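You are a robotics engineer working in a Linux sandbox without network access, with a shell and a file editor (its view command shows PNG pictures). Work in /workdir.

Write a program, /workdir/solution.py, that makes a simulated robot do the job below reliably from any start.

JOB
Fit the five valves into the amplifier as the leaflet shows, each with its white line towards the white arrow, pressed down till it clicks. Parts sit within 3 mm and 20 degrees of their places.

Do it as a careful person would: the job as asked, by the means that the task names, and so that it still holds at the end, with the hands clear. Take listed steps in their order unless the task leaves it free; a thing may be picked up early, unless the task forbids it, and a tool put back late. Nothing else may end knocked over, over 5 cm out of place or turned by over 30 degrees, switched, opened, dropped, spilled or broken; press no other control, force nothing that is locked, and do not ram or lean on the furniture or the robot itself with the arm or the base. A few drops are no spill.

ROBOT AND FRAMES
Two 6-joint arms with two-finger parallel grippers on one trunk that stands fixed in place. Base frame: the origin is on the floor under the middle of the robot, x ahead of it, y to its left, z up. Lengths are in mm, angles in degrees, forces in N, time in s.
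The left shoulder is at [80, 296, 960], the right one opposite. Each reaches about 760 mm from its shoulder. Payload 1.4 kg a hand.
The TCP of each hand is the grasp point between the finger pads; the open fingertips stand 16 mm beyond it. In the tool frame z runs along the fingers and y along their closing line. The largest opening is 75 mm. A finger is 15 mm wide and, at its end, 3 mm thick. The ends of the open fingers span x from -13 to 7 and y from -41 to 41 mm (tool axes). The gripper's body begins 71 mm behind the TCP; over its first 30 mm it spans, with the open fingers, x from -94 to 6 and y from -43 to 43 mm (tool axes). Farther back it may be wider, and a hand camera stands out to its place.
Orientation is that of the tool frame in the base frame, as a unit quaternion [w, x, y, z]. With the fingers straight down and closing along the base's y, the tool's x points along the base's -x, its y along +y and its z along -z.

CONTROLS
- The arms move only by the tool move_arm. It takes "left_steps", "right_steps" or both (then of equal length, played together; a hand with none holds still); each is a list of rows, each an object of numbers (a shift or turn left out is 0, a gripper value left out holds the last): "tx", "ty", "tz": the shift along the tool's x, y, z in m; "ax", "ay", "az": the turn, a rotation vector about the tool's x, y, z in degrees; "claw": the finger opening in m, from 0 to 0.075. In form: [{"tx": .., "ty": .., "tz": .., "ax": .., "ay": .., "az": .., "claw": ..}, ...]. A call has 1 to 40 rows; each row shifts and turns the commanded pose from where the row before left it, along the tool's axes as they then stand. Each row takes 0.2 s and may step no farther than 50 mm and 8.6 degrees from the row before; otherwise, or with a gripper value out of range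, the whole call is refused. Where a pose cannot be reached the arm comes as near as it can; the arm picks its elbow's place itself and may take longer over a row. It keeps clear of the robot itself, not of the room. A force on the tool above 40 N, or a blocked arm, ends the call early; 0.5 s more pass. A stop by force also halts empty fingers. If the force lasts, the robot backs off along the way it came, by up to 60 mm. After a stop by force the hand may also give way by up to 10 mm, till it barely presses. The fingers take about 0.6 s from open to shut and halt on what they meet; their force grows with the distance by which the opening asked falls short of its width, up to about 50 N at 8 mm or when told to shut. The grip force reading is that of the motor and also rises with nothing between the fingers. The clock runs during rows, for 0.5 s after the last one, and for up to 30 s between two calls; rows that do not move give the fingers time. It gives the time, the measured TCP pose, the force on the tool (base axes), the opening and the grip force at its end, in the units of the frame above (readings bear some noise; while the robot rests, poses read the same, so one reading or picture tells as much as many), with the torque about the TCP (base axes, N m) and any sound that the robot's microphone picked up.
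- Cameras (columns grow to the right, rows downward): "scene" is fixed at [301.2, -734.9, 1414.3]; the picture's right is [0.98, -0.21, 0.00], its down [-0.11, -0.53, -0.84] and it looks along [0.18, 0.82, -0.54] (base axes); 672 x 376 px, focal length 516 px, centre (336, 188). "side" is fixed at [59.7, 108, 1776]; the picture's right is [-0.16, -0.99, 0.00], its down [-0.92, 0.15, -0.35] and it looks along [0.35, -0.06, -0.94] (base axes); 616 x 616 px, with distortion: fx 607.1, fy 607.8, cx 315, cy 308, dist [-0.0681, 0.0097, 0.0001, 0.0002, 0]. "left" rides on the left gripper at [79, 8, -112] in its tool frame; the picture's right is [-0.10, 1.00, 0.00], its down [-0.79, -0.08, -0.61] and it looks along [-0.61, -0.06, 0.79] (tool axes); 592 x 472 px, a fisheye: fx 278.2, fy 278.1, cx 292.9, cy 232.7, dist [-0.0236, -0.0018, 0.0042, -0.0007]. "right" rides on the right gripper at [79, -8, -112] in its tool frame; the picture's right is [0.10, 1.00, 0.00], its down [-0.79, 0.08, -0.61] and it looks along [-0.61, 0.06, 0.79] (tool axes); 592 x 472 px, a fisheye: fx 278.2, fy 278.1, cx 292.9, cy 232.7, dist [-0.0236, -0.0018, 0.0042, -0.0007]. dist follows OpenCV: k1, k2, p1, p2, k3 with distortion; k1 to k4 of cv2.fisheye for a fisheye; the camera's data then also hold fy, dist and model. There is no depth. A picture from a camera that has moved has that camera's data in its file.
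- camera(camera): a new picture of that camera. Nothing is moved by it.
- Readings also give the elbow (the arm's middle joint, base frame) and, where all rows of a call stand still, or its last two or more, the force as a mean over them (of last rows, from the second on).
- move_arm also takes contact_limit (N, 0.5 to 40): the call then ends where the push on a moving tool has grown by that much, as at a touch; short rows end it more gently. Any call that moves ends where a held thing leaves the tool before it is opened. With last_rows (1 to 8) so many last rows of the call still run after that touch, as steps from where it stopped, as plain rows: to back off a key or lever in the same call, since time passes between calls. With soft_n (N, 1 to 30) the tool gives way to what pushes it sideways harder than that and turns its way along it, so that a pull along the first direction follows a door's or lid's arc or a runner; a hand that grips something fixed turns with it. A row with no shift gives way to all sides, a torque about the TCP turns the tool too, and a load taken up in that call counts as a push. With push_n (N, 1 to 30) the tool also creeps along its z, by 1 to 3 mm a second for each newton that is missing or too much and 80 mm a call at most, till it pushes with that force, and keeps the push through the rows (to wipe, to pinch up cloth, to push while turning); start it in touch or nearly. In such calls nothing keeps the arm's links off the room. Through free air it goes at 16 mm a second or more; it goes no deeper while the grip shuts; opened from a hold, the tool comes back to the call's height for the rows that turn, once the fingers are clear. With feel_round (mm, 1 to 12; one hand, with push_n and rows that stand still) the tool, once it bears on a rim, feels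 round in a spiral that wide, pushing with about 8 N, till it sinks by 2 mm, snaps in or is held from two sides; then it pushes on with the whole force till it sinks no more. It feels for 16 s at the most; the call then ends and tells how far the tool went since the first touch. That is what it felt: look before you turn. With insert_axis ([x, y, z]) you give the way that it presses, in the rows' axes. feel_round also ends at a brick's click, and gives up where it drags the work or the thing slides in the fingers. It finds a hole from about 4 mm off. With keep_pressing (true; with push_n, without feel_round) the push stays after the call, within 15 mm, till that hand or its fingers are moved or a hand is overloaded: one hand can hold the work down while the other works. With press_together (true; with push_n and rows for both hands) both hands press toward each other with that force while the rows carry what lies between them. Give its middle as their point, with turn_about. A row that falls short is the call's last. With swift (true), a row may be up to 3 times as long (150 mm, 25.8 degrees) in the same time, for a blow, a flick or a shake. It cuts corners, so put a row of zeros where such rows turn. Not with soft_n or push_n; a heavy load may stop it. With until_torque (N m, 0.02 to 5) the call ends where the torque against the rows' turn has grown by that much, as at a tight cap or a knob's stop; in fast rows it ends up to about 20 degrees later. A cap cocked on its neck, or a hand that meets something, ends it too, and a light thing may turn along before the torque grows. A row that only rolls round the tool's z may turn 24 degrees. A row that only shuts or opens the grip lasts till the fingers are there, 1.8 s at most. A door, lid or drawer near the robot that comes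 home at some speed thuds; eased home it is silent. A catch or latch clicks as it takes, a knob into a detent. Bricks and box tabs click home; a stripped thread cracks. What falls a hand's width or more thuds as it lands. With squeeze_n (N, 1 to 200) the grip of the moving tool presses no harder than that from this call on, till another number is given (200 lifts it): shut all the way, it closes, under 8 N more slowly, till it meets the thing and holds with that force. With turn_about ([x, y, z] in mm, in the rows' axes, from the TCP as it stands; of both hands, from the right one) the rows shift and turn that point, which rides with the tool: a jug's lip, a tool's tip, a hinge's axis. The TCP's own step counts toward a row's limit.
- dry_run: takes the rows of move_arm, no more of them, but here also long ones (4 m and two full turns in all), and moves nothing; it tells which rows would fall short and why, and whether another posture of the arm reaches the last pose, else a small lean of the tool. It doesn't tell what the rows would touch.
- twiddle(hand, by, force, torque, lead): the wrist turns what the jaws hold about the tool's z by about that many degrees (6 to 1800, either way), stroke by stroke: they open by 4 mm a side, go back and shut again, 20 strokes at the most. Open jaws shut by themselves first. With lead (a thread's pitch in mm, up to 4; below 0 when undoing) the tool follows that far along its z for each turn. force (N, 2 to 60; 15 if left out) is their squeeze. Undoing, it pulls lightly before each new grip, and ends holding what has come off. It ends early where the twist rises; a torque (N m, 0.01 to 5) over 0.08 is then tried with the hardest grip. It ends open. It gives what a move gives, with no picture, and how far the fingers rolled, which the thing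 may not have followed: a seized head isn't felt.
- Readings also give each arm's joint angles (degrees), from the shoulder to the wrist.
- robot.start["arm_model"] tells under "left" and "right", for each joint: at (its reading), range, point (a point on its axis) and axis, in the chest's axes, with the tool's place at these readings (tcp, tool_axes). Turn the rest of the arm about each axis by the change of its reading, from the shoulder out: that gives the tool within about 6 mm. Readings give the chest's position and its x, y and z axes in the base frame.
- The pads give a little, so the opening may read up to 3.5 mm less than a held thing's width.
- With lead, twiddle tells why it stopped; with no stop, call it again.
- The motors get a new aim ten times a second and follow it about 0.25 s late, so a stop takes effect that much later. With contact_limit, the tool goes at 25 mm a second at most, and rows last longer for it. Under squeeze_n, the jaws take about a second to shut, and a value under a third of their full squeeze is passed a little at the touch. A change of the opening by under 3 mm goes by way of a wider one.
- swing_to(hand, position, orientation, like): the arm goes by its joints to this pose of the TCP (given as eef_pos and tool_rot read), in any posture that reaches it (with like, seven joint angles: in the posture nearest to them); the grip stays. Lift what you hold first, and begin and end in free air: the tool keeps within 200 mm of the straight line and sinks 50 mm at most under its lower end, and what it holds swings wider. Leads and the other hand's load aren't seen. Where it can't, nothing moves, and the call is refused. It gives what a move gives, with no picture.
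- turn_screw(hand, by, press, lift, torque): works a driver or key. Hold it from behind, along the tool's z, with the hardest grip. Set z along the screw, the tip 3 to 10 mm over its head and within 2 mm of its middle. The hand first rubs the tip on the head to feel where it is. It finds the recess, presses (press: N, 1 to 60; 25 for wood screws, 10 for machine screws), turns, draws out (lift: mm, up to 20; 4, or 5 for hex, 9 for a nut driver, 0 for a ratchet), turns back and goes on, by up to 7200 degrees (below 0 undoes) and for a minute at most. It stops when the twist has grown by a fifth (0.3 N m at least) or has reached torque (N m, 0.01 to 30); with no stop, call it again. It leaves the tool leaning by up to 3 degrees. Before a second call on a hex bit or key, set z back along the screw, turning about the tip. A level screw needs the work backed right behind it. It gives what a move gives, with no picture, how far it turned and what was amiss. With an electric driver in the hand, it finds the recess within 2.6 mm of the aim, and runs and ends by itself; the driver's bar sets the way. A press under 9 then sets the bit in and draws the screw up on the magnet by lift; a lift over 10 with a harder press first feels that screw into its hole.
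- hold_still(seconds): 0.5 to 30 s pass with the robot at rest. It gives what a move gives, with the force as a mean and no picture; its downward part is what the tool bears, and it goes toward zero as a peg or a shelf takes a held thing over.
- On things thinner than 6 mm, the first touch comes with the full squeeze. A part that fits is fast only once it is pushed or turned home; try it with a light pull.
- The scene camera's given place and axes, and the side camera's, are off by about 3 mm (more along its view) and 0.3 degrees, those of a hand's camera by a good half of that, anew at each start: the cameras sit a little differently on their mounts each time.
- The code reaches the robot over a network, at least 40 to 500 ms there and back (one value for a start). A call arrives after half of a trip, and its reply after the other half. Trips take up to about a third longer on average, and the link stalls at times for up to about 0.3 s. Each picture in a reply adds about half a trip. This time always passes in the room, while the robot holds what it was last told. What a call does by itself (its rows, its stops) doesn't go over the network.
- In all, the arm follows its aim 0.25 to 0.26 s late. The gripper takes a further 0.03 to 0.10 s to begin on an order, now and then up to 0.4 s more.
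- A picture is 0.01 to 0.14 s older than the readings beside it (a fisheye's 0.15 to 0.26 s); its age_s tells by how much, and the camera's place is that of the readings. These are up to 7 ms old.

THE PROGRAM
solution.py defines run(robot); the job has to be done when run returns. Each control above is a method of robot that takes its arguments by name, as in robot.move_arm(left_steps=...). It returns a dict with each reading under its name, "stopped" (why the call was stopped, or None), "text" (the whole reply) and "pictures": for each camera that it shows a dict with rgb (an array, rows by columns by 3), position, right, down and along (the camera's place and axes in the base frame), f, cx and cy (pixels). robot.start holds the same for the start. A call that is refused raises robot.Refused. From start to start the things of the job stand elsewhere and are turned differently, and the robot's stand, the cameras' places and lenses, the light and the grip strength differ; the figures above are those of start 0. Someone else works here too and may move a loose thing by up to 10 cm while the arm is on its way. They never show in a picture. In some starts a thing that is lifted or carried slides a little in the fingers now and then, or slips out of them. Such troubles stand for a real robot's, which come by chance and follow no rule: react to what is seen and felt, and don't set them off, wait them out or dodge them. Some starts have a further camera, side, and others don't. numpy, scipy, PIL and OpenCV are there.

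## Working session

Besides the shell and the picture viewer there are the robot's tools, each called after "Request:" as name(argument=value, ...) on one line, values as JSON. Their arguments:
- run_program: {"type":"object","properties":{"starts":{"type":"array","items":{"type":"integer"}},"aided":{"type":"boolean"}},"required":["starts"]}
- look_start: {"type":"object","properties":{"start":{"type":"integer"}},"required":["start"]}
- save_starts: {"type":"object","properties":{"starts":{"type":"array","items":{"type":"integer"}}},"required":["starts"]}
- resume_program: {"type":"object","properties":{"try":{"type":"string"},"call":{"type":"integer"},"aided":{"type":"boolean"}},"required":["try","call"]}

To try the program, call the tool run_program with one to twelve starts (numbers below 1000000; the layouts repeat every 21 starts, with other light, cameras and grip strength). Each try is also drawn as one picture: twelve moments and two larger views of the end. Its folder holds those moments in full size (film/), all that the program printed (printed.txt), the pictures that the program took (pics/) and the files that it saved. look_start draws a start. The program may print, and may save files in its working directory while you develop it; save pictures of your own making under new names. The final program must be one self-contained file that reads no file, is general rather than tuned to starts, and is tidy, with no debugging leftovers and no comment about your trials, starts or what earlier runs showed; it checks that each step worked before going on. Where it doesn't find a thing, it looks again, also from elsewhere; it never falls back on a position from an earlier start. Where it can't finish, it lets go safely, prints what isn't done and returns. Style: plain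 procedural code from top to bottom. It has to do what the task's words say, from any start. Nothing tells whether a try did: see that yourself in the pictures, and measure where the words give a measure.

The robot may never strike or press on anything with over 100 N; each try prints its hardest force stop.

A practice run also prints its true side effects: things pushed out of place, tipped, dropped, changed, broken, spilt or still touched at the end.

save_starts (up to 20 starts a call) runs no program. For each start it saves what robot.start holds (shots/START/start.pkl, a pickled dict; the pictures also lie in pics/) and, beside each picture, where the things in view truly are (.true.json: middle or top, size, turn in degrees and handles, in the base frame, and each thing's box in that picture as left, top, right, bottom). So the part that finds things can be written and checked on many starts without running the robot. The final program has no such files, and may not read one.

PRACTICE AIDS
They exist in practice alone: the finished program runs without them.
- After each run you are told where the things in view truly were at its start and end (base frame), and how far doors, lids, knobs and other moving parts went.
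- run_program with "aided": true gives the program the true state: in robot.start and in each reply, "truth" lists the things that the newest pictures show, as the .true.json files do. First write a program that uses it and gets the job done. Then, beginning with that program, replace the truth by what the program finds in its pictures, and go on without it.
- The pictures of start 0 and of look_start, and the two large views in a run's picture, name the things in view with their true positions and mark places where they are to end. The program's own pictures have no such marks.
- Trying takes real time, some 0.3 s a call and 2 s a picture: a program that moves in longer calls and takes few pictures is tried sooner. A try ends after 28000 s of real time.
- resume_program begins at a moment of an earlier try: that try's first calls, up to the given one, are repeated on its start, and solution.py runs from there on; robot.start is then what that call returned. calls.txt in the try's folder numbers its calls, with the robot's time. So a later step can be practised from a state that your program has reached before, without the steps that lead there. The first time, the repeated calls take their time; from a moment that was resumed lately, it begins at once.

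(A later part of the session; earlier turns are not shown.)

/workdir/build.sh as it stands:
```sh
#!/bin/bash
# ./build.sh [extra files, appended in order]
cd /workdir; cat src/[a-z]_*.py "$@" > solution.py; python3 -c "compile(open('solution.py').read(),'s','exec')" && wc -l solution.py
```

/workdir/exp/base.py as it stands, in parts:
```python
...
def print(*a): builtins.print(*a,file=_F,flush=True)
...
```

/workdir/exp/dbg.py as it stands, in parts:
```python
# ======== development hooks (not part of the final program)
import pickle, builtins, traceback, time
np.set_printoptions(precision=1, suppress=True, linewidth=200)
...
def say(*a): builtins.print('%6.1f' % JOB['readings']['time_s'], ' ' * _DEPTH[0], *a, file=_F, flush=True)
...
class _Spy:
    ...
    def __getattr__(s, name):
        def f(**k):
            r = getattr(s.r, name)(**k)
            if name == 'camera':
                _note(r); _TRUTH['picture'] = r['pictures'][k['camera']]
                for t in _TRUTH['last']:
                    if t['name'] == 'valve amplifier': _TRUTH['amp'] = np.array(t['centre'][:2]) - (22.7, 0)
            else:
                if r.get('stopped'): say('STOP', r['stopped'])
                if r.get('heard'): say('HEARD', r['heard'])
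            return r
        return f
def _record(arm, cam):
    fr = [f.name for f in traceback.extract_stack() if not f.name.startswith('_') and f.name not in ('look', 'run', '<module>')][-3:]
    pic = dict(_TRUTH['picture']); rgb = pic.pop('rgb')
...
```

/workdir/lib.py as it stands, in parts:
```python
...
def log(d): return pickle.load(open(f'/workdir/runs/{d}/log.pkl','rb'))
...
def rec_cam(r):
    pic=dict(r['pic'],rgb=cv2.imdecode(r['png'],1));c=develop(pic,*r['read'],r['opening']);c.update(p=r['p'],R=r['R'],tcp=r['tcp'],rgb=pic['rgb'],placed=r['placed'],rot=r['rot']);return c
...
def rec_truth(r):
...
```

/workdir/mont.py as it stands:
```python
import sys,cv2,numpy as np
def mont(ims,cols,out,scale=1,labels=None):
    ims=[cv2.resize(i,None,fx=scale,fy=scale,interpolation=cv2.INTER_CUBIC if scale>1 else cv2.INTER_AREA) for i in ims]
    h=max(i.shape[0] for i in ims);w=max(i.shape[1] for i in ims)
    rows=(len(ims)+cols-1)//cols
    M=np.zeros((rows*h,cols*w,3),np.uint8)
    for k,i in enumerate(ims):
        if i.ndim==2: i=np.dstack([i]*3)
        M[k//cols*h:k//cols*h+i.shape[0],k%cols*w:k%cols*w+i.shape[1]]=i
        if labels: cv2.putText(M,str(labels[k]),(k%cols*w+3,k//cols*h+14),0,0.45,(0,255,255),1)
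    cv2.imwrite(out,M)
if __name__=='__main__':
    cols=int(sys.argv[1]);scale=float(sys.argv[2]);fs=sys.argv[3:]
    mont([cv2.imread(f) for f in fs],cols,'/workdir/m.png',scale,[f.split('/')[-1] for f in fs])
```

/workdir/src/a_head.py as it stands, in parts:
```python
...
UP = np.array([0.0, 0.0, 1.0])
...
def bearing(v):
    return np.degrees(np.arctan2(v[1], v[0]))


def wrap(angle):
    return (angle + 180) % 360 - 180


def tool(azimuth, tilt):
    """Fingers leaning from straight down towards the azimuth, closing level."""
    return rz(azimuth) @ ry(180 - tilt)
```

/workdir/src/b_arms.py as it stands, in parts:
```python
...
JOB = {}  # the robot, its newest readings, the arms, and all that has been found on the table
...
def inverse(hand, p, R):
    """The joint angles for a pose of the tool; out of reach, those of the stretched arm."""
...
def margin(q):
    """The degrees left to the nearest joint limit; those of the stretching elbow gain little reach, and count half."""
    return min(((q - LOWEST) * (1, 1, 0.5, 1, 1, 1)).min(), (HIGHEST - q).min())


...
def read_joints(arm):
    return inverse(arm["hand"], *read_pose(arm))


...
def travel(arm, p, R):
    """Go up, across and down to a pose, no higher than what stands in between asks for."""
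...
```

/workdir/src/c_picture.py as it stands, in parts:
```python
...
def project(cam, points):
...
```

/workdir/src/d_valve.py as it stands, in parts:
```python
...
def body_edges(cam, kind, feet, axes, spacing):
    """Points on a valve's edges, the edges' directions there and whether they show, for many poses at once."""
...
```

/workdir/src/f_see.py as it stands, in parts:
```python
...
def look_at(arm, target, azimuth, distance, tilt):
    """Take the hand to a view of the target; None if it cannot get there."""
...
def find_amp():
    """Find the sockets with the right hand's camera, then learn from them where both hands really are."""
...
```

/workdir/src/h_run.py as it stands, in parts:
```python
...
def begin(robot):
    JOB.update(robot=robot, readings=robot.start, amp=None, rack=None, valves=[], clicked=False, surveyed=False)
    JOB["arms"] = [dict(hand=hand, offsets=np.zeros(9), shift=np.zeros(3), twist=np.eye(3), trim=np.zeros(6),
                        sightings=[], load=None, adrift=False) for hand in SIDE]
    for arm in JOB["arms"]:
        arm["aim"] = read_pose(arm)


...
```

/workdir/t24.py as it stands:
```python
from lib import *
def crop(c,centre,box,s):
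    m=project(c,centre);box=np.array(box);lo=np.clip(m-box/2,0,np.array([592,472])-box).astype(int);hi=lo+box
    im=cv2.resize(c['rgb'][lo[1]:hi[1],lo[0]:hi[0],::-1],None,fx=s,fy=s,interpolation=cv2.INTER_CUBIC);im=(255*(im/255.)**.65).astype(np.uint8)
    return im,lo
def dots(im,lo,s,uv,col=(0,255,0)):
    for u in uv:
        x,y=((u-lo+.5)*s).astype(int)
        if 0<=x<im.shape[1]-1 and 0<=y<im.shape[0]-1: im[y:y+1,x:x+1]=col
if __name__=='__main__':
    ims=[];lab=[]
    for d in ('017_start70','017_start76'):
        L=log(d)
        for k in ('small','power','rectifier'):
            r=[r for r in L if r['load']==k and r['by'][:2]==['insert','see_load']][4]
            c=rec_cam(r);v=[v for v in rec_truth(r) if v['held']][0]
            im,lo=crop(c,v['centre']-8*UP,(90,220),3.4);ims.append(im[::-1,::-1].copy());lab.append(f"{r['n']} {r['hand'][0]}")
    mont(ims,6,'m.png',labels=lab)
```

```bash
cd /workdir; sed -n '200,222p' runs/020_start105/log.txt | cut -c1-190; cat > t35.py <<'E'
from t24 import *
import sys
d=sys.argv[1];L=log(d);ims=[];lab=[]
for n in map(int,sys.argv[2:]):
    r=L[n];c=rec_cam(r);T=rec_truth(r);v=[v for v in T if v['held']] or [min(T,key=lambda v:np.linalg.norm(v['centre']-r['tcp']))];v=v[0]
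    im,lo=crop(c,v['centre']-8*UP,(100,160) if v['kind']=='small' else (140,224),4.2 if v['kind']=='small' else 3);s=4.2 if v['kind']=='small' else 3
    ims.append(im[::-1,::-1].copy());lab.append(f"{n} raw")
    nx=L[n+1]
    if nx['grasp'] is not None and r['load']:
        f,a,l=nx['grasp'];f=r['tcp']+r['rot']@f;a=r['rot']@a
        P,_,sh=body_edges(c,v['kind'],f[None],a[None],1.5);dots(im,lo,s,project(c,P[0]))
        ims.append(im[::-1,::-1].copy());lab.append(f"{n} fit")
mont(ims,4,'m.png',labels=lab)
E
grep -n ' pic ' runs/020_start105/log.txt | awk '$2>655 && $2<700' | cut -c1-100
```

```text
 632.4    plan -> [0.3, 'right', 'az-30/t40', None]
 632.4    pick_up right ('small', array([ 341.2, -133.1,  765.7])) az-30/t40
 641.2     pic 77 r [ 339.4 -130.9  845.7] reg15 q0.48 s0.79 [-1.4  0.5  0.7] [-0.3  0.  -0. ]
 641.2     see sm [ 342.9 -133.5  765. ] [-0.   0.3] [0.43] True err [-2.8 -0.1  5. ] tilt 0 z 760 dyaw 0
 645.7     pic 78 r [ 342.4 -132.8  822.9] reg15 q0.27 s0.69 [  8.5   0.9 -13. ] [ 0.6 -3.7 -0. ]
 645.7     see sm [ 344.8 -133.8  764. ] [0.4 0.4] [0.39] True err [-0.7 -0.4  4. ] tilt 0 z 760 dyaw 2
 649.9     pic 79 r [ 344.1 -134.5  813.1] reg15 q0.26 s0.62 [ 1.2 10.  -5.3] [-0.6 -1.7 -2.7]
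 649.9     see sm [ 345.5 -133.9  762.8] [0.  0.2] [0.34] True err [-0.2 -0.6  2.8] tilt 0 z 760 dyaw 2
 652.2     pic 80 r [ 345.1 -133.7  809. ] reg15 q0.36 s0.61 [ 5.  13.1 -9.5] [-0.6 -3.  -3.5]
 652.2     see sm [ 345.3 -133.4  763. ] [-0.3 -0.1] [0.33] True err [-0.5 -0.2  3. ] tilt 0 z 760 dyaw 0
 660.4     pic 81 r [ 348.  -131.8  841.6] reg15 q0.44 s0.64 [-0.3 -0.6 -1.7] [-0.6 -0.4  0.2]
 660.4     load [-170.8  -86.2  -23.6] ax [ 0.8 -1.2] ln 2 [0.44, 0.45] g [27.5  0.1 36. ] w 19.7 err [ 1.9 -0.7  3.4] tilt 2 z 793 dyaw 8
 660.4    plan_carry right ..
 660.4    plan_carry -> [0, '[-1. -0. -0.]']
 660.4    insert right 0
 668.3     land right [520.4 -46.4 820. ] [-1.  0.  0.]
 668.3      pic 82 r [523.3 -50.4 891.8] reg35 q0.60 s1.00 [ 5.  -6.1 -5. ] [-0.4  1.  -0.7]
 668.3      load [ 6.1 -6.  25.9] ax [ 0.6 -0.4] ln -1 [0.45, 0.46] g [27.6 -0.  36.8] w 19.6 err [ 3.7 -0.1 -1.1] tilt 2 z 847 dyaw 7
 673.2      pic 83 r [517.7 -48.  872.1] reg15 q0.60 s1.00 [ 0.8 -2.6 -0.7] [-0.1  0.2 -0.3]
 673.2      load [ 1.4 -3.9  5.4] ax [ 0.7 -0.6] ln -1 [0.45, 0.46] g [27.6  0.4 37.9] w 19.6 err [ 4.1 -0.2 -1.6] tilt 2 z 827 dyaw 7
 677.5      pic 84 r [515.3 -44.7 870.7] reg15 q0.61 s1.00 [-0.1  0.  -0.5] [-0.2 -0.1  0.1]
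 677.5      load [ 0.3 -1.9  4.1] ax [0.4 0.3] ln 1 [0.43, 0.43] g [26.9  0.2 38.6] w 19.6 err [ 4.8 -0.8 -1.9] tilt 2 z 826 dyaw 8
 681.8      pic 85 r [513.9 -43.8 873.9] reg15 q0.62 s1.00 [0.6 0.3 1.5] [ 0.2 -0.1 -0. ]
210: 660.4     pic 81 r [ 348.  -131.8  841.6] reg15 q0.44 s0.64 [-0.3 -0.6 -1.7] [-0.6 -0.4  0.2]
216: 668.3      pic 82 r [523.3 -50.4 891.8] reg35 q0.60 s1.00 [ 5.  -6.1 -5. ] [-0.4  1.  -0.7]
218: 673.2      pic 83 r [517.7 -48.  872.1] reg15 q0.60 s1.00 [ 0.8 -2.6 -0.7] [-0.1  0.2 -0.3]
220: 677.5      pic 84 r [515.3 -44.7 870.7] reg15 q0.61 s1.00 [-0.1  0.  -0.5] [-0.2 -0.1  0.1]
222: 681.8      pic 85 r [513.9 -43.8 873.9] reg15 q0.62 s1.00 [0.6 0.3 1.5] [ 0.2 -0.1 -0. ]
224: 686.2      pic 86 r [513.3 -43.1 872.1] reg15 q0.58 s1.00 [-0.5  0.2 -0.5] [-0.1  0.1 -0. ]
226: 689.3      pic 87 r [513.7 -41.9 865.8] reg15 q0.57 s1.00 [-0.7  0.6  0.3] [ 0.1 -0.   0.1]
232: 697.6     pic 88 r [512.3 -43.4 864.6] reg15 q0.58 s1.00 [ 1.2 -1.2  1.8] [-0.1 -0.4 -0.1]
```

```bash
cd /workdir; python3 t35.py 020_start105 82 86 88 36
```

```text
(no output)
```

View /workdir/m.png

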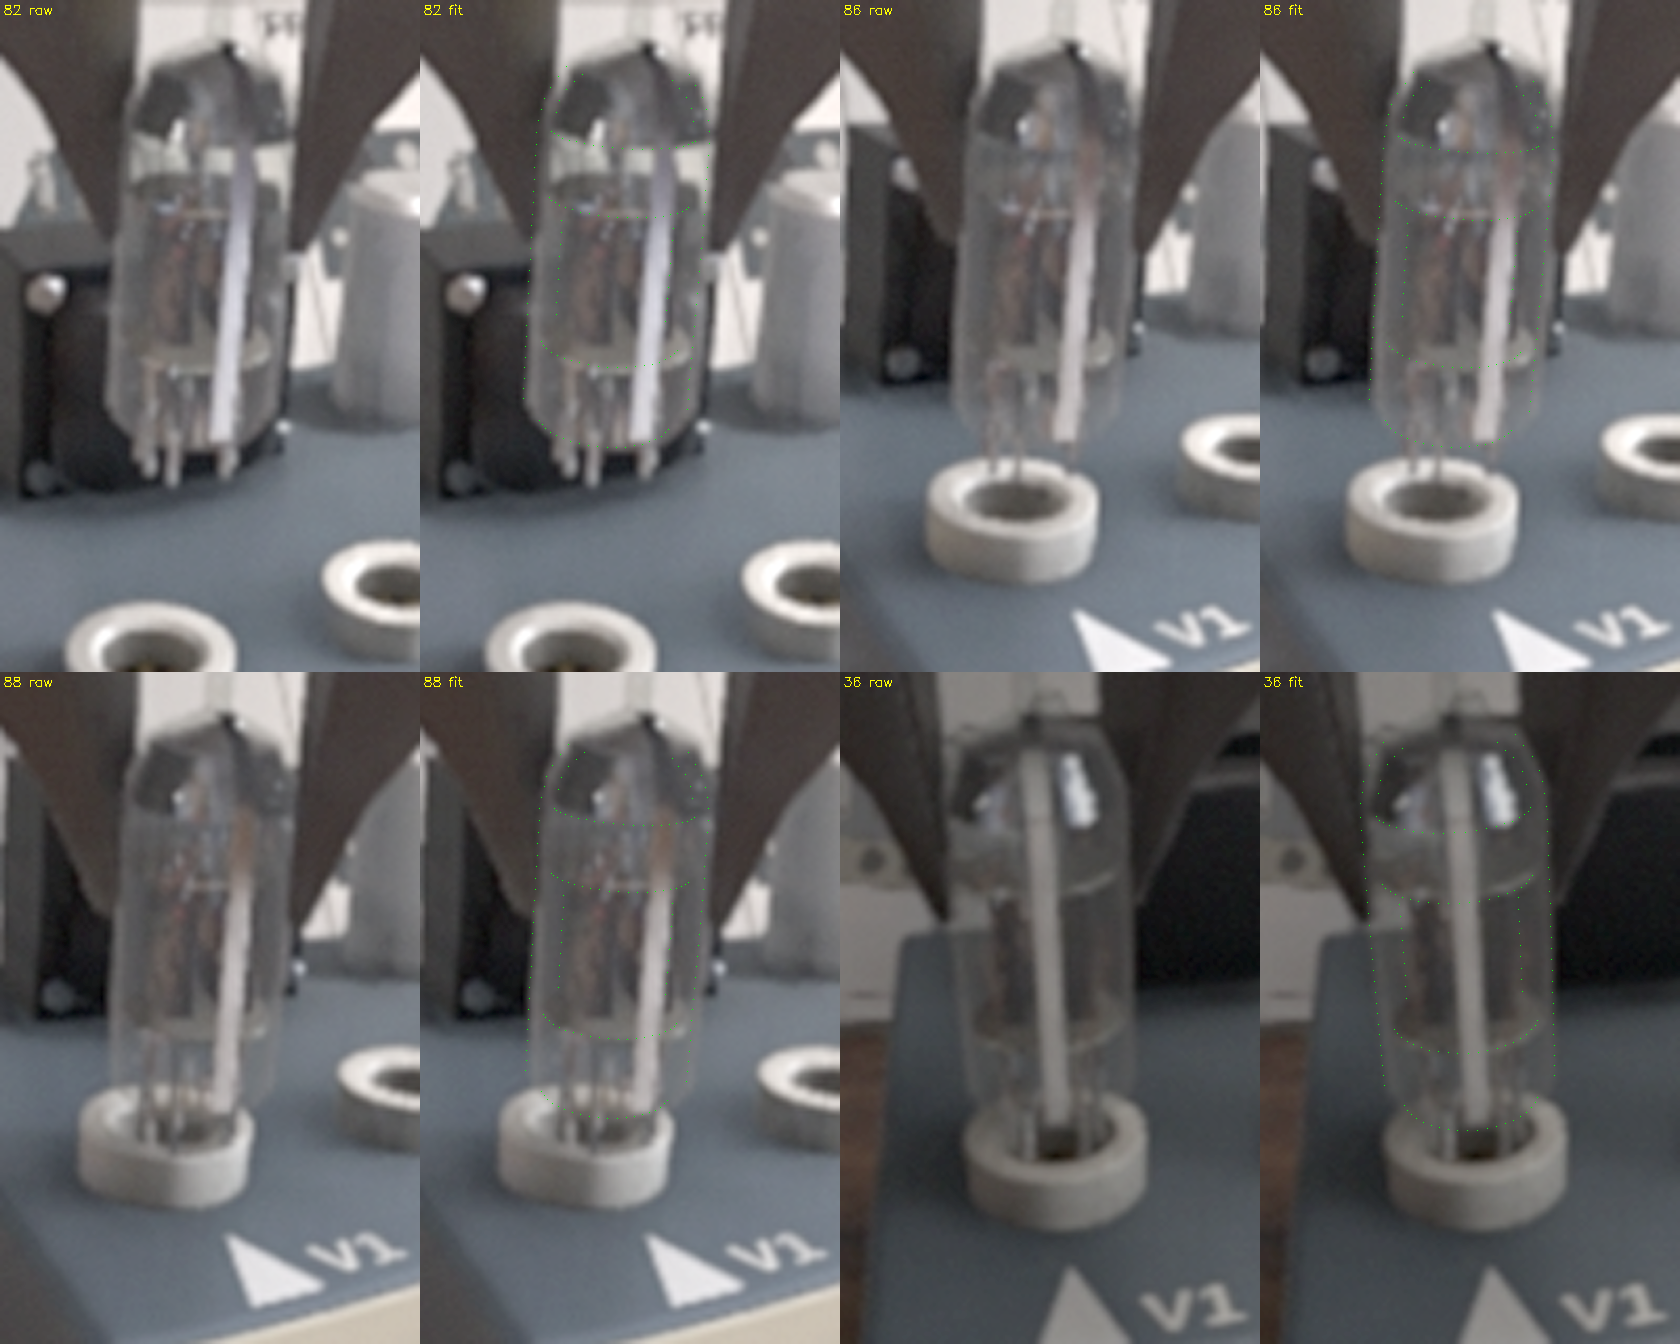

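```bash
cd /workdir; sed -n '16,43p;218,248p' runs/020_start115/log.txt | cut -c1-190
```

```text
  84.8   advance ('small', array([487.5,  94.5, 779.3])) 0
  84.8    inspect left ('small', array([487.5,  94.5, 779.3])) -25.6
 123.7     pic 11 l [450.6 110.3 895.8] 
 123.7     see sm [492.7 100.  778.8] [-0.1 -0.1] [0.52] True err [-4.8 -0.8 -2.2] tilt 0 z 781 dyaw 5
 123.7     see po [525.1 290.9 760.3] [ 0.  -1.7] [0.65] False err [-10.1  -3.9   0.8] tilt 0 z 760 dyaw ?
 123.7    plan ('small', array([492.7, 100. , 778.8])) ..
 123.7    plan -> [3.9, 'right', 'az0/t60', None]
 123.7    inspect right ('small', array([492.7, 100. , 778.8])) 0.0
 141.1     pic 12 r [450.1  94.8 895.5] reg35 q0.14 s0.97 [-25.6 -47.8  57.1] [0.6 6.7 4.8]
 141.1     see sm [496.9  99.6 781. ] [ 0.4 -0. ] [0.42] True err [-0.3 -1.3  0. ] tilt 0 z 781 dyaw -1
 141.1     see po [423.9 206.8 762.6] [ 0.5 -0.9] [0.6] False err [-2.4 -1.6  3.1] tilt 0 z 760 dyaw ?
 141.1     see sm [500.4 209.8 782.3] [-1.  -1.1] [0.51] False err [-2.9 -1.4  1.3] tilt 0 z 781 dyaw ?
 141.1    plan ('small', array([496.9,  99.6, 781. ])) ..
 141.1    plan -> [3.9, 'right', 'az-10/t60', None]
 141.1    pick_up right ('small', array([496.9,  99.6, 781. ])) az-10/t60
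 150.2     pic 13 r [497.4  99.2 864.4] reg35 q0.26 s1.00 [159.6 -87.6 -11.7] [ -3.6  -5.7 -21.9]
 150.2     see sm [493.5 103.4 783.1] [ 0.1 -0.1] [0.45] True err [-3.9  2.5  2.1] tilt 0 z 781 dyaw 1
 154.3     pic 14 r [494.6 103.1 843.6] reg35 q0.30 s1.00 [115.5  -7.1  -3. ] [-2.5 -3.8 -9.2]
 154.3     see sm [493.3 104.  782.7] [-0.9  0.5] [0.41] True err [-4.6  3.4  1.7] tilt 0 z 781 dyaw 3
 156.7     pic 15 r [492.7 104.6 833.1] reg35 q0.19 s1.00 [-241.7  -17.5  -58.3] [ 0.2 -1.5 20. ]
 156.7     see sm [496.8 103.1 782.4] [-4.2  1. ] [0.42] True err [-2.7  2.8  1.3] tilt 0 z 781 dyaw 3
 160.6     pic 16 r [494.9 104.2 830.5] reg35 q0.25 s1.00 [  53.8 -129.9    5.4] [-0.5  1.7  3. ]
 160.6     see sm [488.3 105.2 782.3] [ 0.4 -0. ] [0.29] True err [-9.   4.4  1.3] tilt 0 z 781 dyaw 3
 164.7     pic 17 r [490.2 108.  831.9] reg35 q0.18 s1.00 [-287.6    3.6  -66.4] [ 0.3 -2.2 20.8]
 164.7     see sm [499.4 100.4 782. ] [-1.8 -0.1] [0.42] True err [ 1.1 -0.5  0.9] tilt 0 z 781 dyaw 3
 168.5     pic 18 r [495.9  99.8 822.9] reg35 q0.30 s1.00 [ -3.7 -11.2   0.6] [-0.3  1.5 -2.2]
 168.5     SEE FAILED sm [499.4 100.4 782. ] [-1.8 -0.1] [0.25] True err [ 1.1 -0.5  0.9] tilt 0 z 781 dyaw 3
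 168.5    pick_up -> False
 753.9    plan -> [3.8, 'right', 'az-10/t60', None]
 753.9    pick_up right ('small', array([497.9,  99.9, 780.7])) az-10/t60
 762.5     pic 76 r [500.   99.2 866.3] reg35 q0.22 s1.00 [119.3 -57.5 -10.1] [ -3.6  -2.8 -15.4]
 762.5     see sm [495.4 103.7 782.1] [0.5 0.1] [0.47] True err [-1.8  2.9  1.1] tilt 0 z 781 dyaw 3
 767.1     pic 77 r [497.5 103.7 842.3] reg35 q0.22 s1.00 [ 96.7 -40.7   1.9] [ -2.4   0.7 -10.6]
 767.1     see sm [493.7 103.3 782.4] [-0.5  0.9] [0.42] True err [-4.   2.8  1.4] tilt 0 z 781 dyaw 3
 771.2     pic 78 r [494.2 104.6 834.6] reg35 q0.22 s1.00 [-330.5   43.2  -68.8] [ 1.5 -2.6 17.8]
 771.2     see sm [496.6 103.5 782.1] [-3.   0.8] [0.44] True err [-2.4  3.   1. ] tilt 0 z 781 dyaw 3
 775.2     pic 79 r [494.6 103.3 827.9] reg35 q0.34 s1.00 [ 70.7 -38.    2.7] [-0.1  1.2 -9.4]
 775.2     see sm [500.  103.9 782.1] [-0.8 -0.3] [0.37] True err [2.1 2.8 1.1] tilt 0 z 781 dyaw 3
 779.4     pic 80 r [498.2 103.9 828.9] reg35 q0.20 s1.00 [-446.6    0.8  -60.7] [ 1.1  0.3 25.2]
 779.4     see sm [511.8 101.4 781.9] [-0.8  1. ] [0.35] True err [13.9  0.9  0.9] tilt 0 z 781 dyaw 3
 783.5     pic 81 r [511.2 103.7 828.8] reg35 q0.19 s1.00 [-266.3  -30.9  -74.8] [-0.7 -3.3 23.5]
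 783.5     see sm [514.3 103.1 781.9] [-1.2 -0.2] [0.39] True err [16.2  2.1  0.9] tilt 0 z 781 dyaw -83
 791.7     pic 82 r [510.1 103.1 844.2] reg35 q0.29 s1.00 [144.2 -70.4  -3.7] [ -2.8  -4.9 -17.4]
 791.7     load [-122.1  166.5  -22.2] ax [ 2.4 -0. ] ln -58 [0.37, 0.35] g [40.6  1.1 22.5] w 18.2 err [14.1  0.1  2.8] tilt 11 z 793 dyaw -83
 791.7    plan_carry right ..
 791.7    plan_carry -> [1, '[-1.   0.2  0. ]']
 791.7    put_down right [ 505.  -228.6  760. ] [0. 0. 1.] [-1.   0.2  0. ]
 801.0     pic 83 r [ 501.3 -228.1  830.6] reg35 q0.31 s0.90 [52.  26.4  3.2] [-0.4 -2.3 -2.1]
 801.0     LOAD FAILED [-130.4 -163.6  -35.9] ax [ 1.3 -0.1] ln -8 [0.19, 0.24] g [40.6  1.1 22.5] w 18.2 err [18.3  8.7 -1.9] tilt 11 z 783 dyaw -82
 805.3     pic 84 r [ 505.2 -227.9  826.1] reg35 q0.18 s0.89 [-52.9 -17.8   7.5] [  1.4 -10.2  -3.2]
 805.3     load [-115.3 -157.4  -42.4] ax [-13.5  -6.8] ln -10 [0.18, 0.25] g [37.3 -1.  33.6] w 18.2 err [22.2 10.8 -4.4] tilt 11 z 779 dyaw -84
 811.1     touch_down right 44
 828.7     let_go right 55.8
 833.2   advance ('small', array([453.7, -66.5, 759.3])) 0
 833.2    inspect right ('small', array([453.7, -66.5, 759.3])) 30.6
 838.1     pic 85 r [417.4 -87.  878.3] reg35 q0.52 s0.84 [-3.3 -1.2  2.4] [0.  0.2 0. ]
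 838.1     see sm [458.  -60.4 758.6] [ 2.8 -0.2] [0.43] True err [ 4.3  3.  -1.5] tilt 0 z 760 dyaw -12
 838.1     SEE FAILED sm [ 510.1 -229.6  760. ] [0. 0.] [0.05] True err [12.1 -7.3 17. ] tilt 90 z 759 dyaw -81
 838.1    inspect -> False
```

```bash
cd /workdir; sed -n '598,608p;632,650p;679,697p' runs/020_start105/log.txt | cut -c1-170; grep -n "camera" runs/020_start106/calls.txt | awk '$2>680 && $2<720'
```

```text
1575.6   advance ('power', array([536. , 195. , 778.2])) 3
1575.6    inspect left ('power', array([536. , 195. , 778.2])) -10.5
1591.7     pic 220 l [538.6 211.4 865. ] reg35 q0.31 s0.63 [-10.2 -24.5   1.7] [ 0.3  5.5 -5.2]
1591.7     see po [539.2 196.8 778.1] [56.  12.2] [0.52] False err [-8.3  2.1  1.6] tilt 92 z 758 dyaw ?
1591.7    plan ('power', array([539.2, 196.8, 778.1])) ..
1591.7    plan -> [12.1, 'left', 'az12/t34', ['[ 346.3 -135.5  760. ]', np.int64(-90)]]
1591.7    pick_up left ('power', array([539.2, 196.8, 778.1])) az12/t34
1601.4     pic 221 l [609.6 213.  827.9] reg35 q0.00 s0.00 [0. 0. 0.] [0. 0. 0.]
1601.4     SEE FAILED po [539.2 196.8 778.1] [56.  12.2] [0.07] False err [-85.9 -70.4   1.6] tilt 92 z 752 dyaw 78
1601.4    pick_up -> False
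1601.4   advance -> False
1808.4   advance ('power', array([620. , 259.5, 774.8])) 3
1808.4    inspect left ('power', array([620. , 259.5, 774.8])) -2.2
1837.8     pic 241 l [618.5 281.8 867.7] 
1837.8     see po [621.5 262.5 777.3] [53.5 20.4] [0.48] True err [-5.9  1.6  0.2] tilt 92 z 752 dyaw -92
1837.8    plan ('power', array([621.5, 262.5, 777.3])) ..
1837.8    plan -> [13.5, 'left', 'az21/t42', ['[ 346.8 -215.2  760. ]', np.int64(-70)]]
1837.8    pick_up left ('power', array([621.5, 262.5, 777.3])) az21/t42
1847.3     pic 242 l [689.1 289.1 828.1] reg35 q0.00 s0.00 [0. 0. 0.] [0. 0. 0.]
1847.3     see po [622.1 262.8 778.5] [53.9 19.5] [0.47] True err [-5.1  1.2  1.4] tilt 92 z 752 dyaw -93
1852.0     pic 243 l [689.3 288.7 794.7] reg35 q0.00 s0.00 [0. 0. 0.] [0. 0. 0.]
1852.0     see po [624.  262.8 778.4] [53.9 19.4] [0.45] True err [-3.2  1.1  0.4] tilt 92 z 752 dyaw -93
1856.1     pic 244 l [691.7 287.9 789.2] reg35 q0.00 s0.00 [0. 0. 0.] [0. 0. 0.]
1856.1     see po [624.8 263.  778. ] [53.8 19.5] [0.43] True err [-2.5  1.5 -0.1] tilt 92 z 752 dyaw -93
1860.1     pic 245 l [689.3 287.5 779.3] reg35 q0.00 s0.00 [0. 0. 0.] [0. 0. 0.]
1860.1     see po [624.  263.7 777.3] [54.6 17.4] [0.33] True err [-2.7  0.6  0.5] tilt 92 z 752 dyaw -93
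1864.2     pic 246 l [690.8 284.4 778.4] reg35 q0.00 s0.00 [0. 0. 0.] [0. 0. 0.]
1864.2     SEE FAILED po [624.  263.7 777.3] [54.6 17.4] [0.33] True err [-2.7  0.6  0.5] tilt 92 z 752 dyaw -93
1864.2    pick_up -> False
1864.2   advance -> False
2103.1    plan -> [13.4, 'left', 'az21/t42', ['[ 346.8 -215.3  760. ]', np.int64(-70)]]
2103.1    pick_up left ('power', array([619.9, 261.9, 776.6])) az21/t42
2112.3     pic 267 l [685.5 289.1 827.1] reg35 q0.00 s0.00 [0. 0. 0.] [0. 0. 0.]
2112.3     see po [622.2 262.6 777.9] [53.8 19.6] [0.47] True err [-4.9  1.1  0.9] tilt 92 z 752 dyaw -93
2116.9     pic 268 l [689.4 287.8 795.1] reg35 q0.00 s0.00 [0. 0. 0.] [0. 0. 0.]
2116.9     see po [626.3 263.  779.1] [53.7 19.8] [0.42] True err [-0.9  1.7  1.4] tilt 92 z 752 dyaw -93
2121.0     pic 269 l [694.6 287.4 788.7] reg35 q0.00 s0.00 [0. 0. 0.] [0. 0. 0.]
2121.0     see po [625.9 263.5 778. ] [53.9 19.4] [0.45] True err [-1.2  1.9 -0.1] tilt 92 z 752 dyaw -93
2124.9     pic 270 l [693.7 287.1 783.5] reg35 q0.00 s0.00 [0. 0. 0.] [0. 0. 0.]
2124.9     see po [633.1 266.4 778.6] [54.  18.6] [0.43] True err [ 6.1  4.2 -0.8] tilt 92 z 752 dyaw -93
2129.1     pic 271 l [698.5 289.9 775.7] reg35 q0.00 s0.00 [0. 0. 0.] [0. 0. 0.]
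2129.1     see po [638.7 271.7 776.7] [53.7 20. ] [0.32] True err [11.5 10.5 -0.7] tilt 92 z 752 dyaw -93
2133.2     pic 272 l [705.8 295.7 782.3] reg35 q0.00 s0.00 [0. 0. 0.] [0. 0. 0.]
2133.2     see po [642.  271.3 777. ] [54.  18.8] [0.41] True err [15.1  9.1 -1.4] tilt 92 z 752 dyaw -93
2137.2     pic 273 l [709.9 293.4 780.9] reg35 q0.00 s0.00 [0. 0. 0.] [0. 0. 0.]
2137.2     see po [644.5 271.  776.7] [54. 19.] [0.38] True err [17.5  9.1 -1.5] tilt 92 z 752 dyaw -93
2147.1     let_go left 41.6
2152.1    pick_up -> False
2152.1   advance -> False
260:260 689.2 s camera
265:265 703.3 s camera
269:269 708.1 s camera
272:272 711.6 s camera
```

```bash
cd /workdir; sed -n '194,246p' runs/020_start106/log.txt | grep -E ' pic |inspect' | cut -c1-120; sed -n '255,275p' runs/020_start106/calls.txt; cat > t36.py <<'E'
from lib import *
L=log('020_start106')
for n in (53,57,62,63,64,65,66,67,68,69,70,75,76,78,79,93,95,96,97,100):
    r=L[n];q=inverse(r['hand'],*r['read']);R=r['read'][1];print(n,r['hand'],r['by'],r['read'][0],'az %.0f t %.0f'%(wrap(bearing(R[:,1])-90),np.degrees(np.arccos(-R[2,2]))),q,'%.0f'%margin(q))
E
python3 t36.py
```

```text
 592.0    pic 58 l [430.4 167.1 969.2] 
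 600.7    pic 59 l [429.8 309.7 972.4] 
 610.1    pic 60 l [272.8 360.6 974.8] 
 621.5    pic 61 l [265.7 114.5 967.5] 
 638.5    pic 62 r [ 299.3 -129.3 1050.4] 
 638.5    inspect left ('power', array([298.8, 137.9, 762.9])) -34.2
 678.0     pic 63 l [265.1 163.6 872.4] 
 688.9     pic 64 l [317.8 126.9 888.9] reg35 q0.00 s0.00 [0. 0. 0.] [0. 0. 0.]
 688.9    inspect right ('power', array([297.9, 137.3, 768.1])) -220.0
 703.0     pic 65 r [ 353.2 -492.9 1147.6] 
 707.8     pic 66 r [ 373.2 -460.9 1149.8] 
 711.2     pic 67 r [ 385.3 -431.2 1154. ] 
 711.2    inspect -> False
 723.7    pic 68 l [431.4 167.  975.1] 
 730.5    pic 69 l [430.9 311.4 970.8] 
 739.6    pic 70 l [273.8 360.5 975.7] 
 750.5    pic 71 l [266.1 114.  966.8] 
 767.3    pic 72 r [ 277.   -95.4 1045.3] 
 767.3    inspect left ('power', array([299.8, 136.5, 761.5])) -34.2
 805.0     pic 73 l [264.7 163.  869.3] 
 816.0     pic 74 l [319.2 127.9 889.4] reg35 q0.00 s0.00 [0. 0. 0.] [0. 0. 0.]
 816.0    inspect right ('power', array([298.7, 137.8, 767.6])) -220.0
 831.6     pic 75 r [ 374.2 -372.7 1140.8] 
 835.5     pic 76 r [ 384.7 -340.1 1143.8] 
 838.9     pic 77 r [ 388.3 -312.7 1146.9] 
255 678.3 s camera
256 680.8 s move_arm
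257 683.4 s move_arm
258 684.6 s move_arm
259 688.9 s move_arm
260 689.2 s camera
261 695.1 s move_arm
262 700.3 s move_arm
263 701.7 s move_arm
264 703.0 s move_arm
265 703.3 s camera
266 705.4 s move_arm
267 706.7 s move_arm
268 707.8 s move_arm
269 708.1 s camera
270 709.9 s move_arm
271 711.2 s move_arm
272 711.6 s camera
273 713.8 s move_arm
274 715.5 s move_arm
275 716.7 s move_arm
53 right ['inspect', 'look_at', 'place_camera'] [340.8 123.  894.6] az 130 t 37 [ 49.5  46.8  60.2  61.1  54.7 -78.8] 18
57 right ['advance', 'pick_up', 'place_camera'] [ 416.6   -2.8 1055.3] az 9 t 36 [ 44.5  26.7  57.7  65.4 110.4  29.3] 17
62 right ['survey', 'look_at', 'place_camera'] [ 312.7 -119.6 1054.7] az 18 t 30 [37.7 -7.  96.1 62.3 98.7 18. ] 26
63 left ['inspect', 'look_at', 'place_camera'] [278.9 159.8 875.7] az -31 t 41 [ 36.2 -24.  154.8   8.7  95.9   1.2] 20
64 left ['inspect', 'look_at', 'place_camera'] [333.1 121.6 885.3] az -34 t 10 [ 35.4  16.5 106.8  47.9  94.4   0.3] 40
65 right ['inspect', 'look_at', 'place_camera'] [ 362.7 -498.8 1153. ] az -20 t 31 [-33.5  14.1  48.7  86.2  86.1 -13.3] 2
66 right ['inspect', 'look_at', 'place_camera'] [ 383.6 -465.8 1155.3] az -13 t 32 [-27.4  14.4  47.9  86.3  85.6 -14.4] 2
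67 right ['inspect', 'look_at', 'place_camera'] [ 396.3 -435.1 1159.8] az -8 t 33 [-22.1  13.9  47.6  86.2  85.9 -13.6] 2
68 left ['survey', 'look_at', 'place_camera'] [445.5 165.2 977. ] az -19 t 29 [21.2 12.7 93.3 44.9 94.7 -0.2] 35
69 left ['survey', 'look_at', 'place_camera'] [443.3 314.8 972.5] az 10 t 29 [ 0.5  8.  99.6 44.1 98.3  7.7] 38
70 left ['survey', 'look_at', 'place_camera'] [283.7 369.1 974.6] az -14 t 27 [-17.5 -24.5 126.3  52.3  81.7 -31.3] 36
75 right ['inspect', 'look_at', 'place_camera'] [ 386.8 -375.1 1144.9] az 3 t 28 [-13.4   9.3  56.   86.8  84.9 -15.9] 1
76 right ['inspect', 'look_at', 'place_camera'] [ 397.8 -341.2 1148.3] az 11 t 29 [ -7.5   9.8  54.9  86.5  84.2 -18.3] 2
78 right ['advance', 'pick_up', 'place_camera'] [ 395.2 -281.7 1147.7] az 12 t 29 [ 3.1  9.2 55.6 86.5 87.7 -8.8] 2
79 right ['advance', 'pick_up', 'place_camera'] [293.7 -60.7 982.9] az -0 t 29 [ 51.8   3.  101.6  57.3 113.3  47.8] 31
93 left ['advance', 'pick_up', 'place_camera'] [325.1 320.1 849.4] az -70 t 36 [-17.4   2.9 134.5  38.2  54.7 -87. ] 31
95 left ['advance', 'pick_up', 'place_camera'] [337.3 323.7 824.5] az -70 t 38 [-18.5   7.9 136.7  29.3  52.8 -88.7] 29
96 left ['advance', 'pick_up', 'place_camera'] [337.4 323.1 817.5] az -70 t 38 [-18.5   9.7 136.8  28.2  52.6 -88.6] 29
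97 left ['advance', 'pick_up', 'place_camera'] [338.  323.7 818.1] az -70 t 38 [-18.6   9.5 136.8  28.2  52.5 -88.9] 29
100 left ['advance', 'pick_up', 'place_camera'] [333.6 318.1 813.7] az -71 t 37 [-17.6   9.5 138.   27.   52.9 -87.7] 30
```

```bash
cd /workdir; python3 - <<'E'
import re
s=open('exp/dbg.py').read()
s=s.replace("""                if r.get('heard'): say('HEARD', r['heard'])
""","""                if r.get('heard'): say('HEARD', r['heard'])
                odd = [l for l in r['text'].splitlines() if not re.match(r'(time_s|left_|right_|chest|heard|truth)', l)]
                if odd and odd != _TRUTH.get('odd'): say('TEXT', name, ' | '.join(odd)[:600])
                _TRUTH['odd'] = odd
""").replace("import pickle,","import re, pickle,")
open('exp/dbg.py','w').write(s)
E
cat > exp/e21.py <<'E'

def _run(robot):
    begin(robot); find_amp(); left, right = JOB['arms']; t = np.array([298., 137, 805])
    def rep(arm):
        for a in JOB['arms']: say('   AIM', a['hand'], inverse(a['hand'], *a['aim']) - read_joints(a), read_joints(a))
    look_at(right, t, 140, 215, 38); rep(right)
    look_at(right, t + 28 * UP, 140, 190, 5); rep(right)
    look_at(left, t, -110, 215, 38); rep(left)
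    look_at(left, t + 28 * UP, -110, 190, 5); rep(left)
    travel(right, np.array([299., 132, 900]), tool(20, 35)); rep(right)
E
./build.sh exp/dbg.py exp/e21.py
```

```text
1401 solution.py
```

Request:
run_program(starts=[106])

```text
start 106: the program ran to its end; ended at 119 s after 41 calls; force stops 0; side effects: none; picture: runs/021_start106/film.png
truly, at the start (base frame, mm): small preamp valve middle [387.0, 138.0, 809.0], turned -65.0 degrees; small preamp valve middle [386.0, 248.0, 809.0], turned -120.0 degrees; brown based power valve middle [333.0, 313.0, 803.0], turned 63.0 degrees; brown based power valve middle [317.0, 138.0, 803.0], turned 95.0 degrees; tall rectifier valve middle [565.0, 172.0, 814.0], turned -140.0 degrees; drive pedal footswitch middle [594.0, -315.0, 806.0], slid to -0.0 (shut 0.0, open 2.0); echo pedal footswitch middle [594.0, -435.0, 806.0], slid to -0.0 (shut 0.0, open 2.0); drive pedal middle [630.0, -315.0, 778.0], turned -90.0 degrees; valve amplifier middle [550.0, -100.0, 815.0], turned -90.0 degrees; valve rack middle [431.0, 196.0, 774.0], turned -90.0 degrees; drive gain knob middle [666.0, -298.0, 803.0], turned to 135.0 degrees (shut 0.0, open 270.0); drive tone knob middle [666.0, -332.0, 803.0], turned to 135.0 degrees (shut 0.0, open 270.0); echo pedal middle [630.0, -435.0, 778.0], turned -90.0 degrees; echo time knob middle [666.0, -418.0, 803.0], turned to 135.0 degrees (shut 0.0, open 270.0); echo mix knob middle [666.0, -452.0, 803.0], turned to 135.0 degrees (shut 0.0, open 270.0); patch lead plug middle [699.0, -331.0, 778.0], turned -90.0 degrees
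truly, at the end (base frame, mm): small preamp valve middle [387.0, 138.0, 809.0], turned -65.0 degrees; small preamp valve middle [386.0, 248.0, 809.0], turned -120.0 degrees; brown based power valve middle [333.0, 313.0, 803.0], turned 63.0 degrees; brown based power valve middle [317.0, 138.0, 803.0], turned 95.0 degrees; tall rectifier valve middle [565.0, 172.0, 814.0], turned -140.0 degrees; valve rack middle [431.0, 196.0, 774.0], turned -90.0 degrees; valve amplifier middle [550.0, -100.0, 815.0], turned -90.0 degrees; amplifier leaflet middle [775.0, -40.0, 893.0], turned -90.0 degrees; memory stick middle [595.0, 385.0, 764.0], turned 70.0 degrees; drive pedal footswitch middle [594.0, -315.0, 806.0], slid to -0.0 (shut 0.0, open 2.0)
truly, parts that move: drive pedal footswitch slides from 0 (shut) to 2 (open) mm: -0 at the start, -0 to -0 on the way, -0 at the end; echo pedal footswitch slides from 0 (shut) to 2 (open) mm: -0 at the start, -0 to -0 on the way, -0 at the end; drive gain knob turns from 0 (shut) to 270 (open) degrees: 135 at the start, 135 to 135 on the way, 135 at the end; drive tone knob turns from 0 (shut) to 270 (open) degrees: 135 at the start, 135 to 135 on the way, 135 at the end; echo time knob turns from 0 (shut) to 270 (open) degrees: 135 at the start, 135 to 135 on the way, 135 at the end; echo mix knob turns from 0 (shut) to 270 (open) degrees: 135 at the start, 135 to 135 on the way, 135 at the end; mouse button slides from 0 (shut) to 1 (open) mm: -0 at the start, -0 to -0 on the way, -0 at the end; scroll wheel turns from 0 (shut) to 360 (open) degrees: 0 at the start, 0 to 0 on the way, 0 at the end
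```

```bash
cd /workdir; cut -c1-700 runs/021_start106/log.txt
```

```text
   0.0  find_amp
   0.0   TEXT move_arm left joints allow a turn about the tool's z of: [130.0, -110.0]
   1.2   TEXT move_arm left joints allow a turn about the tool's z of: [120.0, -120.0]
   5.0   TEXT move_arm right joints allow a turn about the tool's z of: [120.0, -120.0]
   7.0   TEXT move_arm right joints allow a turn about the tool's z of: [110.0, -130.0]
  10.1   pic 0 r [ 505.1 -117.1  965.9] reg60 q0.71 s1.00 [25.   8.6 -8.2] [-0.7  4.9 -0.5]
  19.4   TEXT move_arm right joints allow a turn about the tool's z of: [130.0, -110.0]
  22.4   pic 1 r [ 490.7 -121.3  918. ] reg60 q0.67 s0.97 [ 0.7 -0.2  0.7] [-0.   0.8 -0. ]
  27.8   TEXT move_arm right joints allow a turn about the tool's z of: [80.0, -160.0]
  31.2   pic 2 r [440.6 -78.8 945.6] reg35 q0.67 s1.00 [ 0.4 -0.8  0.2] [0.2 0.2 0. ]
  34.1   TEXT move_arm right joints allow a turn about the tool's z of: [130.0, -120.0]
  39.6   TEXT move_arm left joints allow a turn about the tool's z of: [120.0, -120.0]
  40.6   TEXT move_arm left joints allow a turn about the tool's z of: [130.0, -110.0]
  47.1   pic 3 l [419.    9.  960.2] reg60 q0.60 s1.00 [-16.7   9.7  -1.9] [-0.1  5.8  0.1]
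  51.4   TEXT move_arm left joints allow a turn about the tool's z of: [100.0, -130.0]
  54.8   pic 4 l [456.   19.9 916.5] reg60 q0.59 s1.00 [-2.4  3.   1.9] [-0.  -0.1  0.2]
  58.3   TEXT move_arm left joints allow a turn about the tool's z of: [150.0, -90.0]
  61.6   pic 5 l [414.4 -28.3 939.5] reg35 q0.63 s1.00 [-0.8  0.3  0.6] [ 0.   0.7 -0. ]
  64.5  TEXT move_arm left joints allow a turn about the tool's z of: [120.0, -130.0]
  70.5  TEXT move_arm right joints allow a turn about the tool's z of: [120.0, -120.0]
  71.5  TEXT move_arm right joints allow a turn about the tool's z of: [200.0, -30.0]
  79.6  pic 6 r [321.3 101.3 882.3] reg35 q0.00 s0.00 [0. 0. 0.] [0. 0. 0.]
  79.6     AIM left [ 0.3 -0.4  0.4  0.  -0.4 -0.1] [-27.4  -5.2  99.1  56.8  92.5  -3.1]
  79.6     AIM right [-0.1  0.1 -0.3 -0.6 -0.6 -0.7] [ 49.5  46.8  62.5  60.8  54.1 -78.7]
  81.3  TEXT move_arm right joints allow a turn about the tool's z of: [40.0, -20.0]
  84.7  pic 7 r [256.2 146.9 906.4] reg35 q0.00 s0.00 [0. 0. 0.] [0. 0. 0.]
  84.7     AIM left [ 0.3 -0.3  0.4  0.  -0.4 -0.1] [-27.4  -5.2  99.1  56.8  92.5  -3.1]
  84.7     AIM right [-0.1  0.4  0.3 -0.3  0.7 -0.3] [ 74.6  49.3  52.7  71.4  99.3 -96.4]
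  84.7  TEXT move_arm right joints allow a turn about the tool's z of: [0.0, -20.0]
  87.7  TEXT move_arm right joints allow a turn about the tool's z of: [120.0, -120.0]
  95.3  TEXT move_arm left joints allow a turn about the tool's z of: [120.0, -130.0]
  96.3  TEXT move_arm left joints allow a turn about the tool's z of: [20.0, -220.0]
 106.6  pic 8 l [304.2 179.6 892.6] 
 106.6     AIM left [ 0.1  0.8  0.5 -0.9 -0.7 -0.2] [ 12.9   2.4 124.8  47.3  55.9 -87.5]
 106.6     AIM right [-0.2 -0.4  0.3 -0.5 -0.7  0.3] [-27.   -5.5  98.2  57.6  90.6  -3.4]
 106.6  TEXT move_arm left joints allow a turn about the tool's z of: [30.0, -220.0]
 108.3  TEXT move_arm left joints allow a turn about the tool's z of: [50.0, -200.0]
 111.9  pic 9 l [292.6 111.  914.1] reg35 q0.53 s1.00 [ 3.1 -3.2  5.9] [-0.8  1.2 -0.3]
 111.9     AIM left [ 0.1  0.4 -0.4  0.1  0.5  0.4] [ 44.5   9.1 111.   53.5  88.1 -67. ]
 111.9     AIM right [-0.1 -0.4  0.3 -0.5 -0.5  0.4] [-27.1  -5.5  98.2  57.6  90.4  -3.4]
 111.9  TEXT move_arm right joints allow a turn about the tool's z of: [130.0, -120.0]
 113.9  TEXT move_arm right hand out of reach, approached as far as the arm can: row 22 (row 22: the arm would meet the other arm; short by 28.0 mm and 2.0 degrees) | right joints allow a turn about the tool's z of: [20.0, 0.0]
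 119.1     AIM left [ 0.1  0.3 -0.4 -0.3  0.6  0.4] [ 44.5   9.1 110.9  53.9  88.1 -67. ]
 119.1     AIM right [ 21.2   7.8  24.4 -30.9   5.4   9.5] [ 45.1  28.2  55.1  65.3 110.   30. ]
 119.1  END real 97 [array([-0.5, -0.5,  0.6,  3.7, -3.2,  0.8,  0.2,  0.8,  2.5]), array([-0.3, -0.1,  0.9,  3.9, -1. ,  0.8, -0.2, -0.8,  1.1])] {'xy': array([ 508.5, -101.8]), 'yaw': np.float64(-0.0016267672271276022), 'filled': 0}
```

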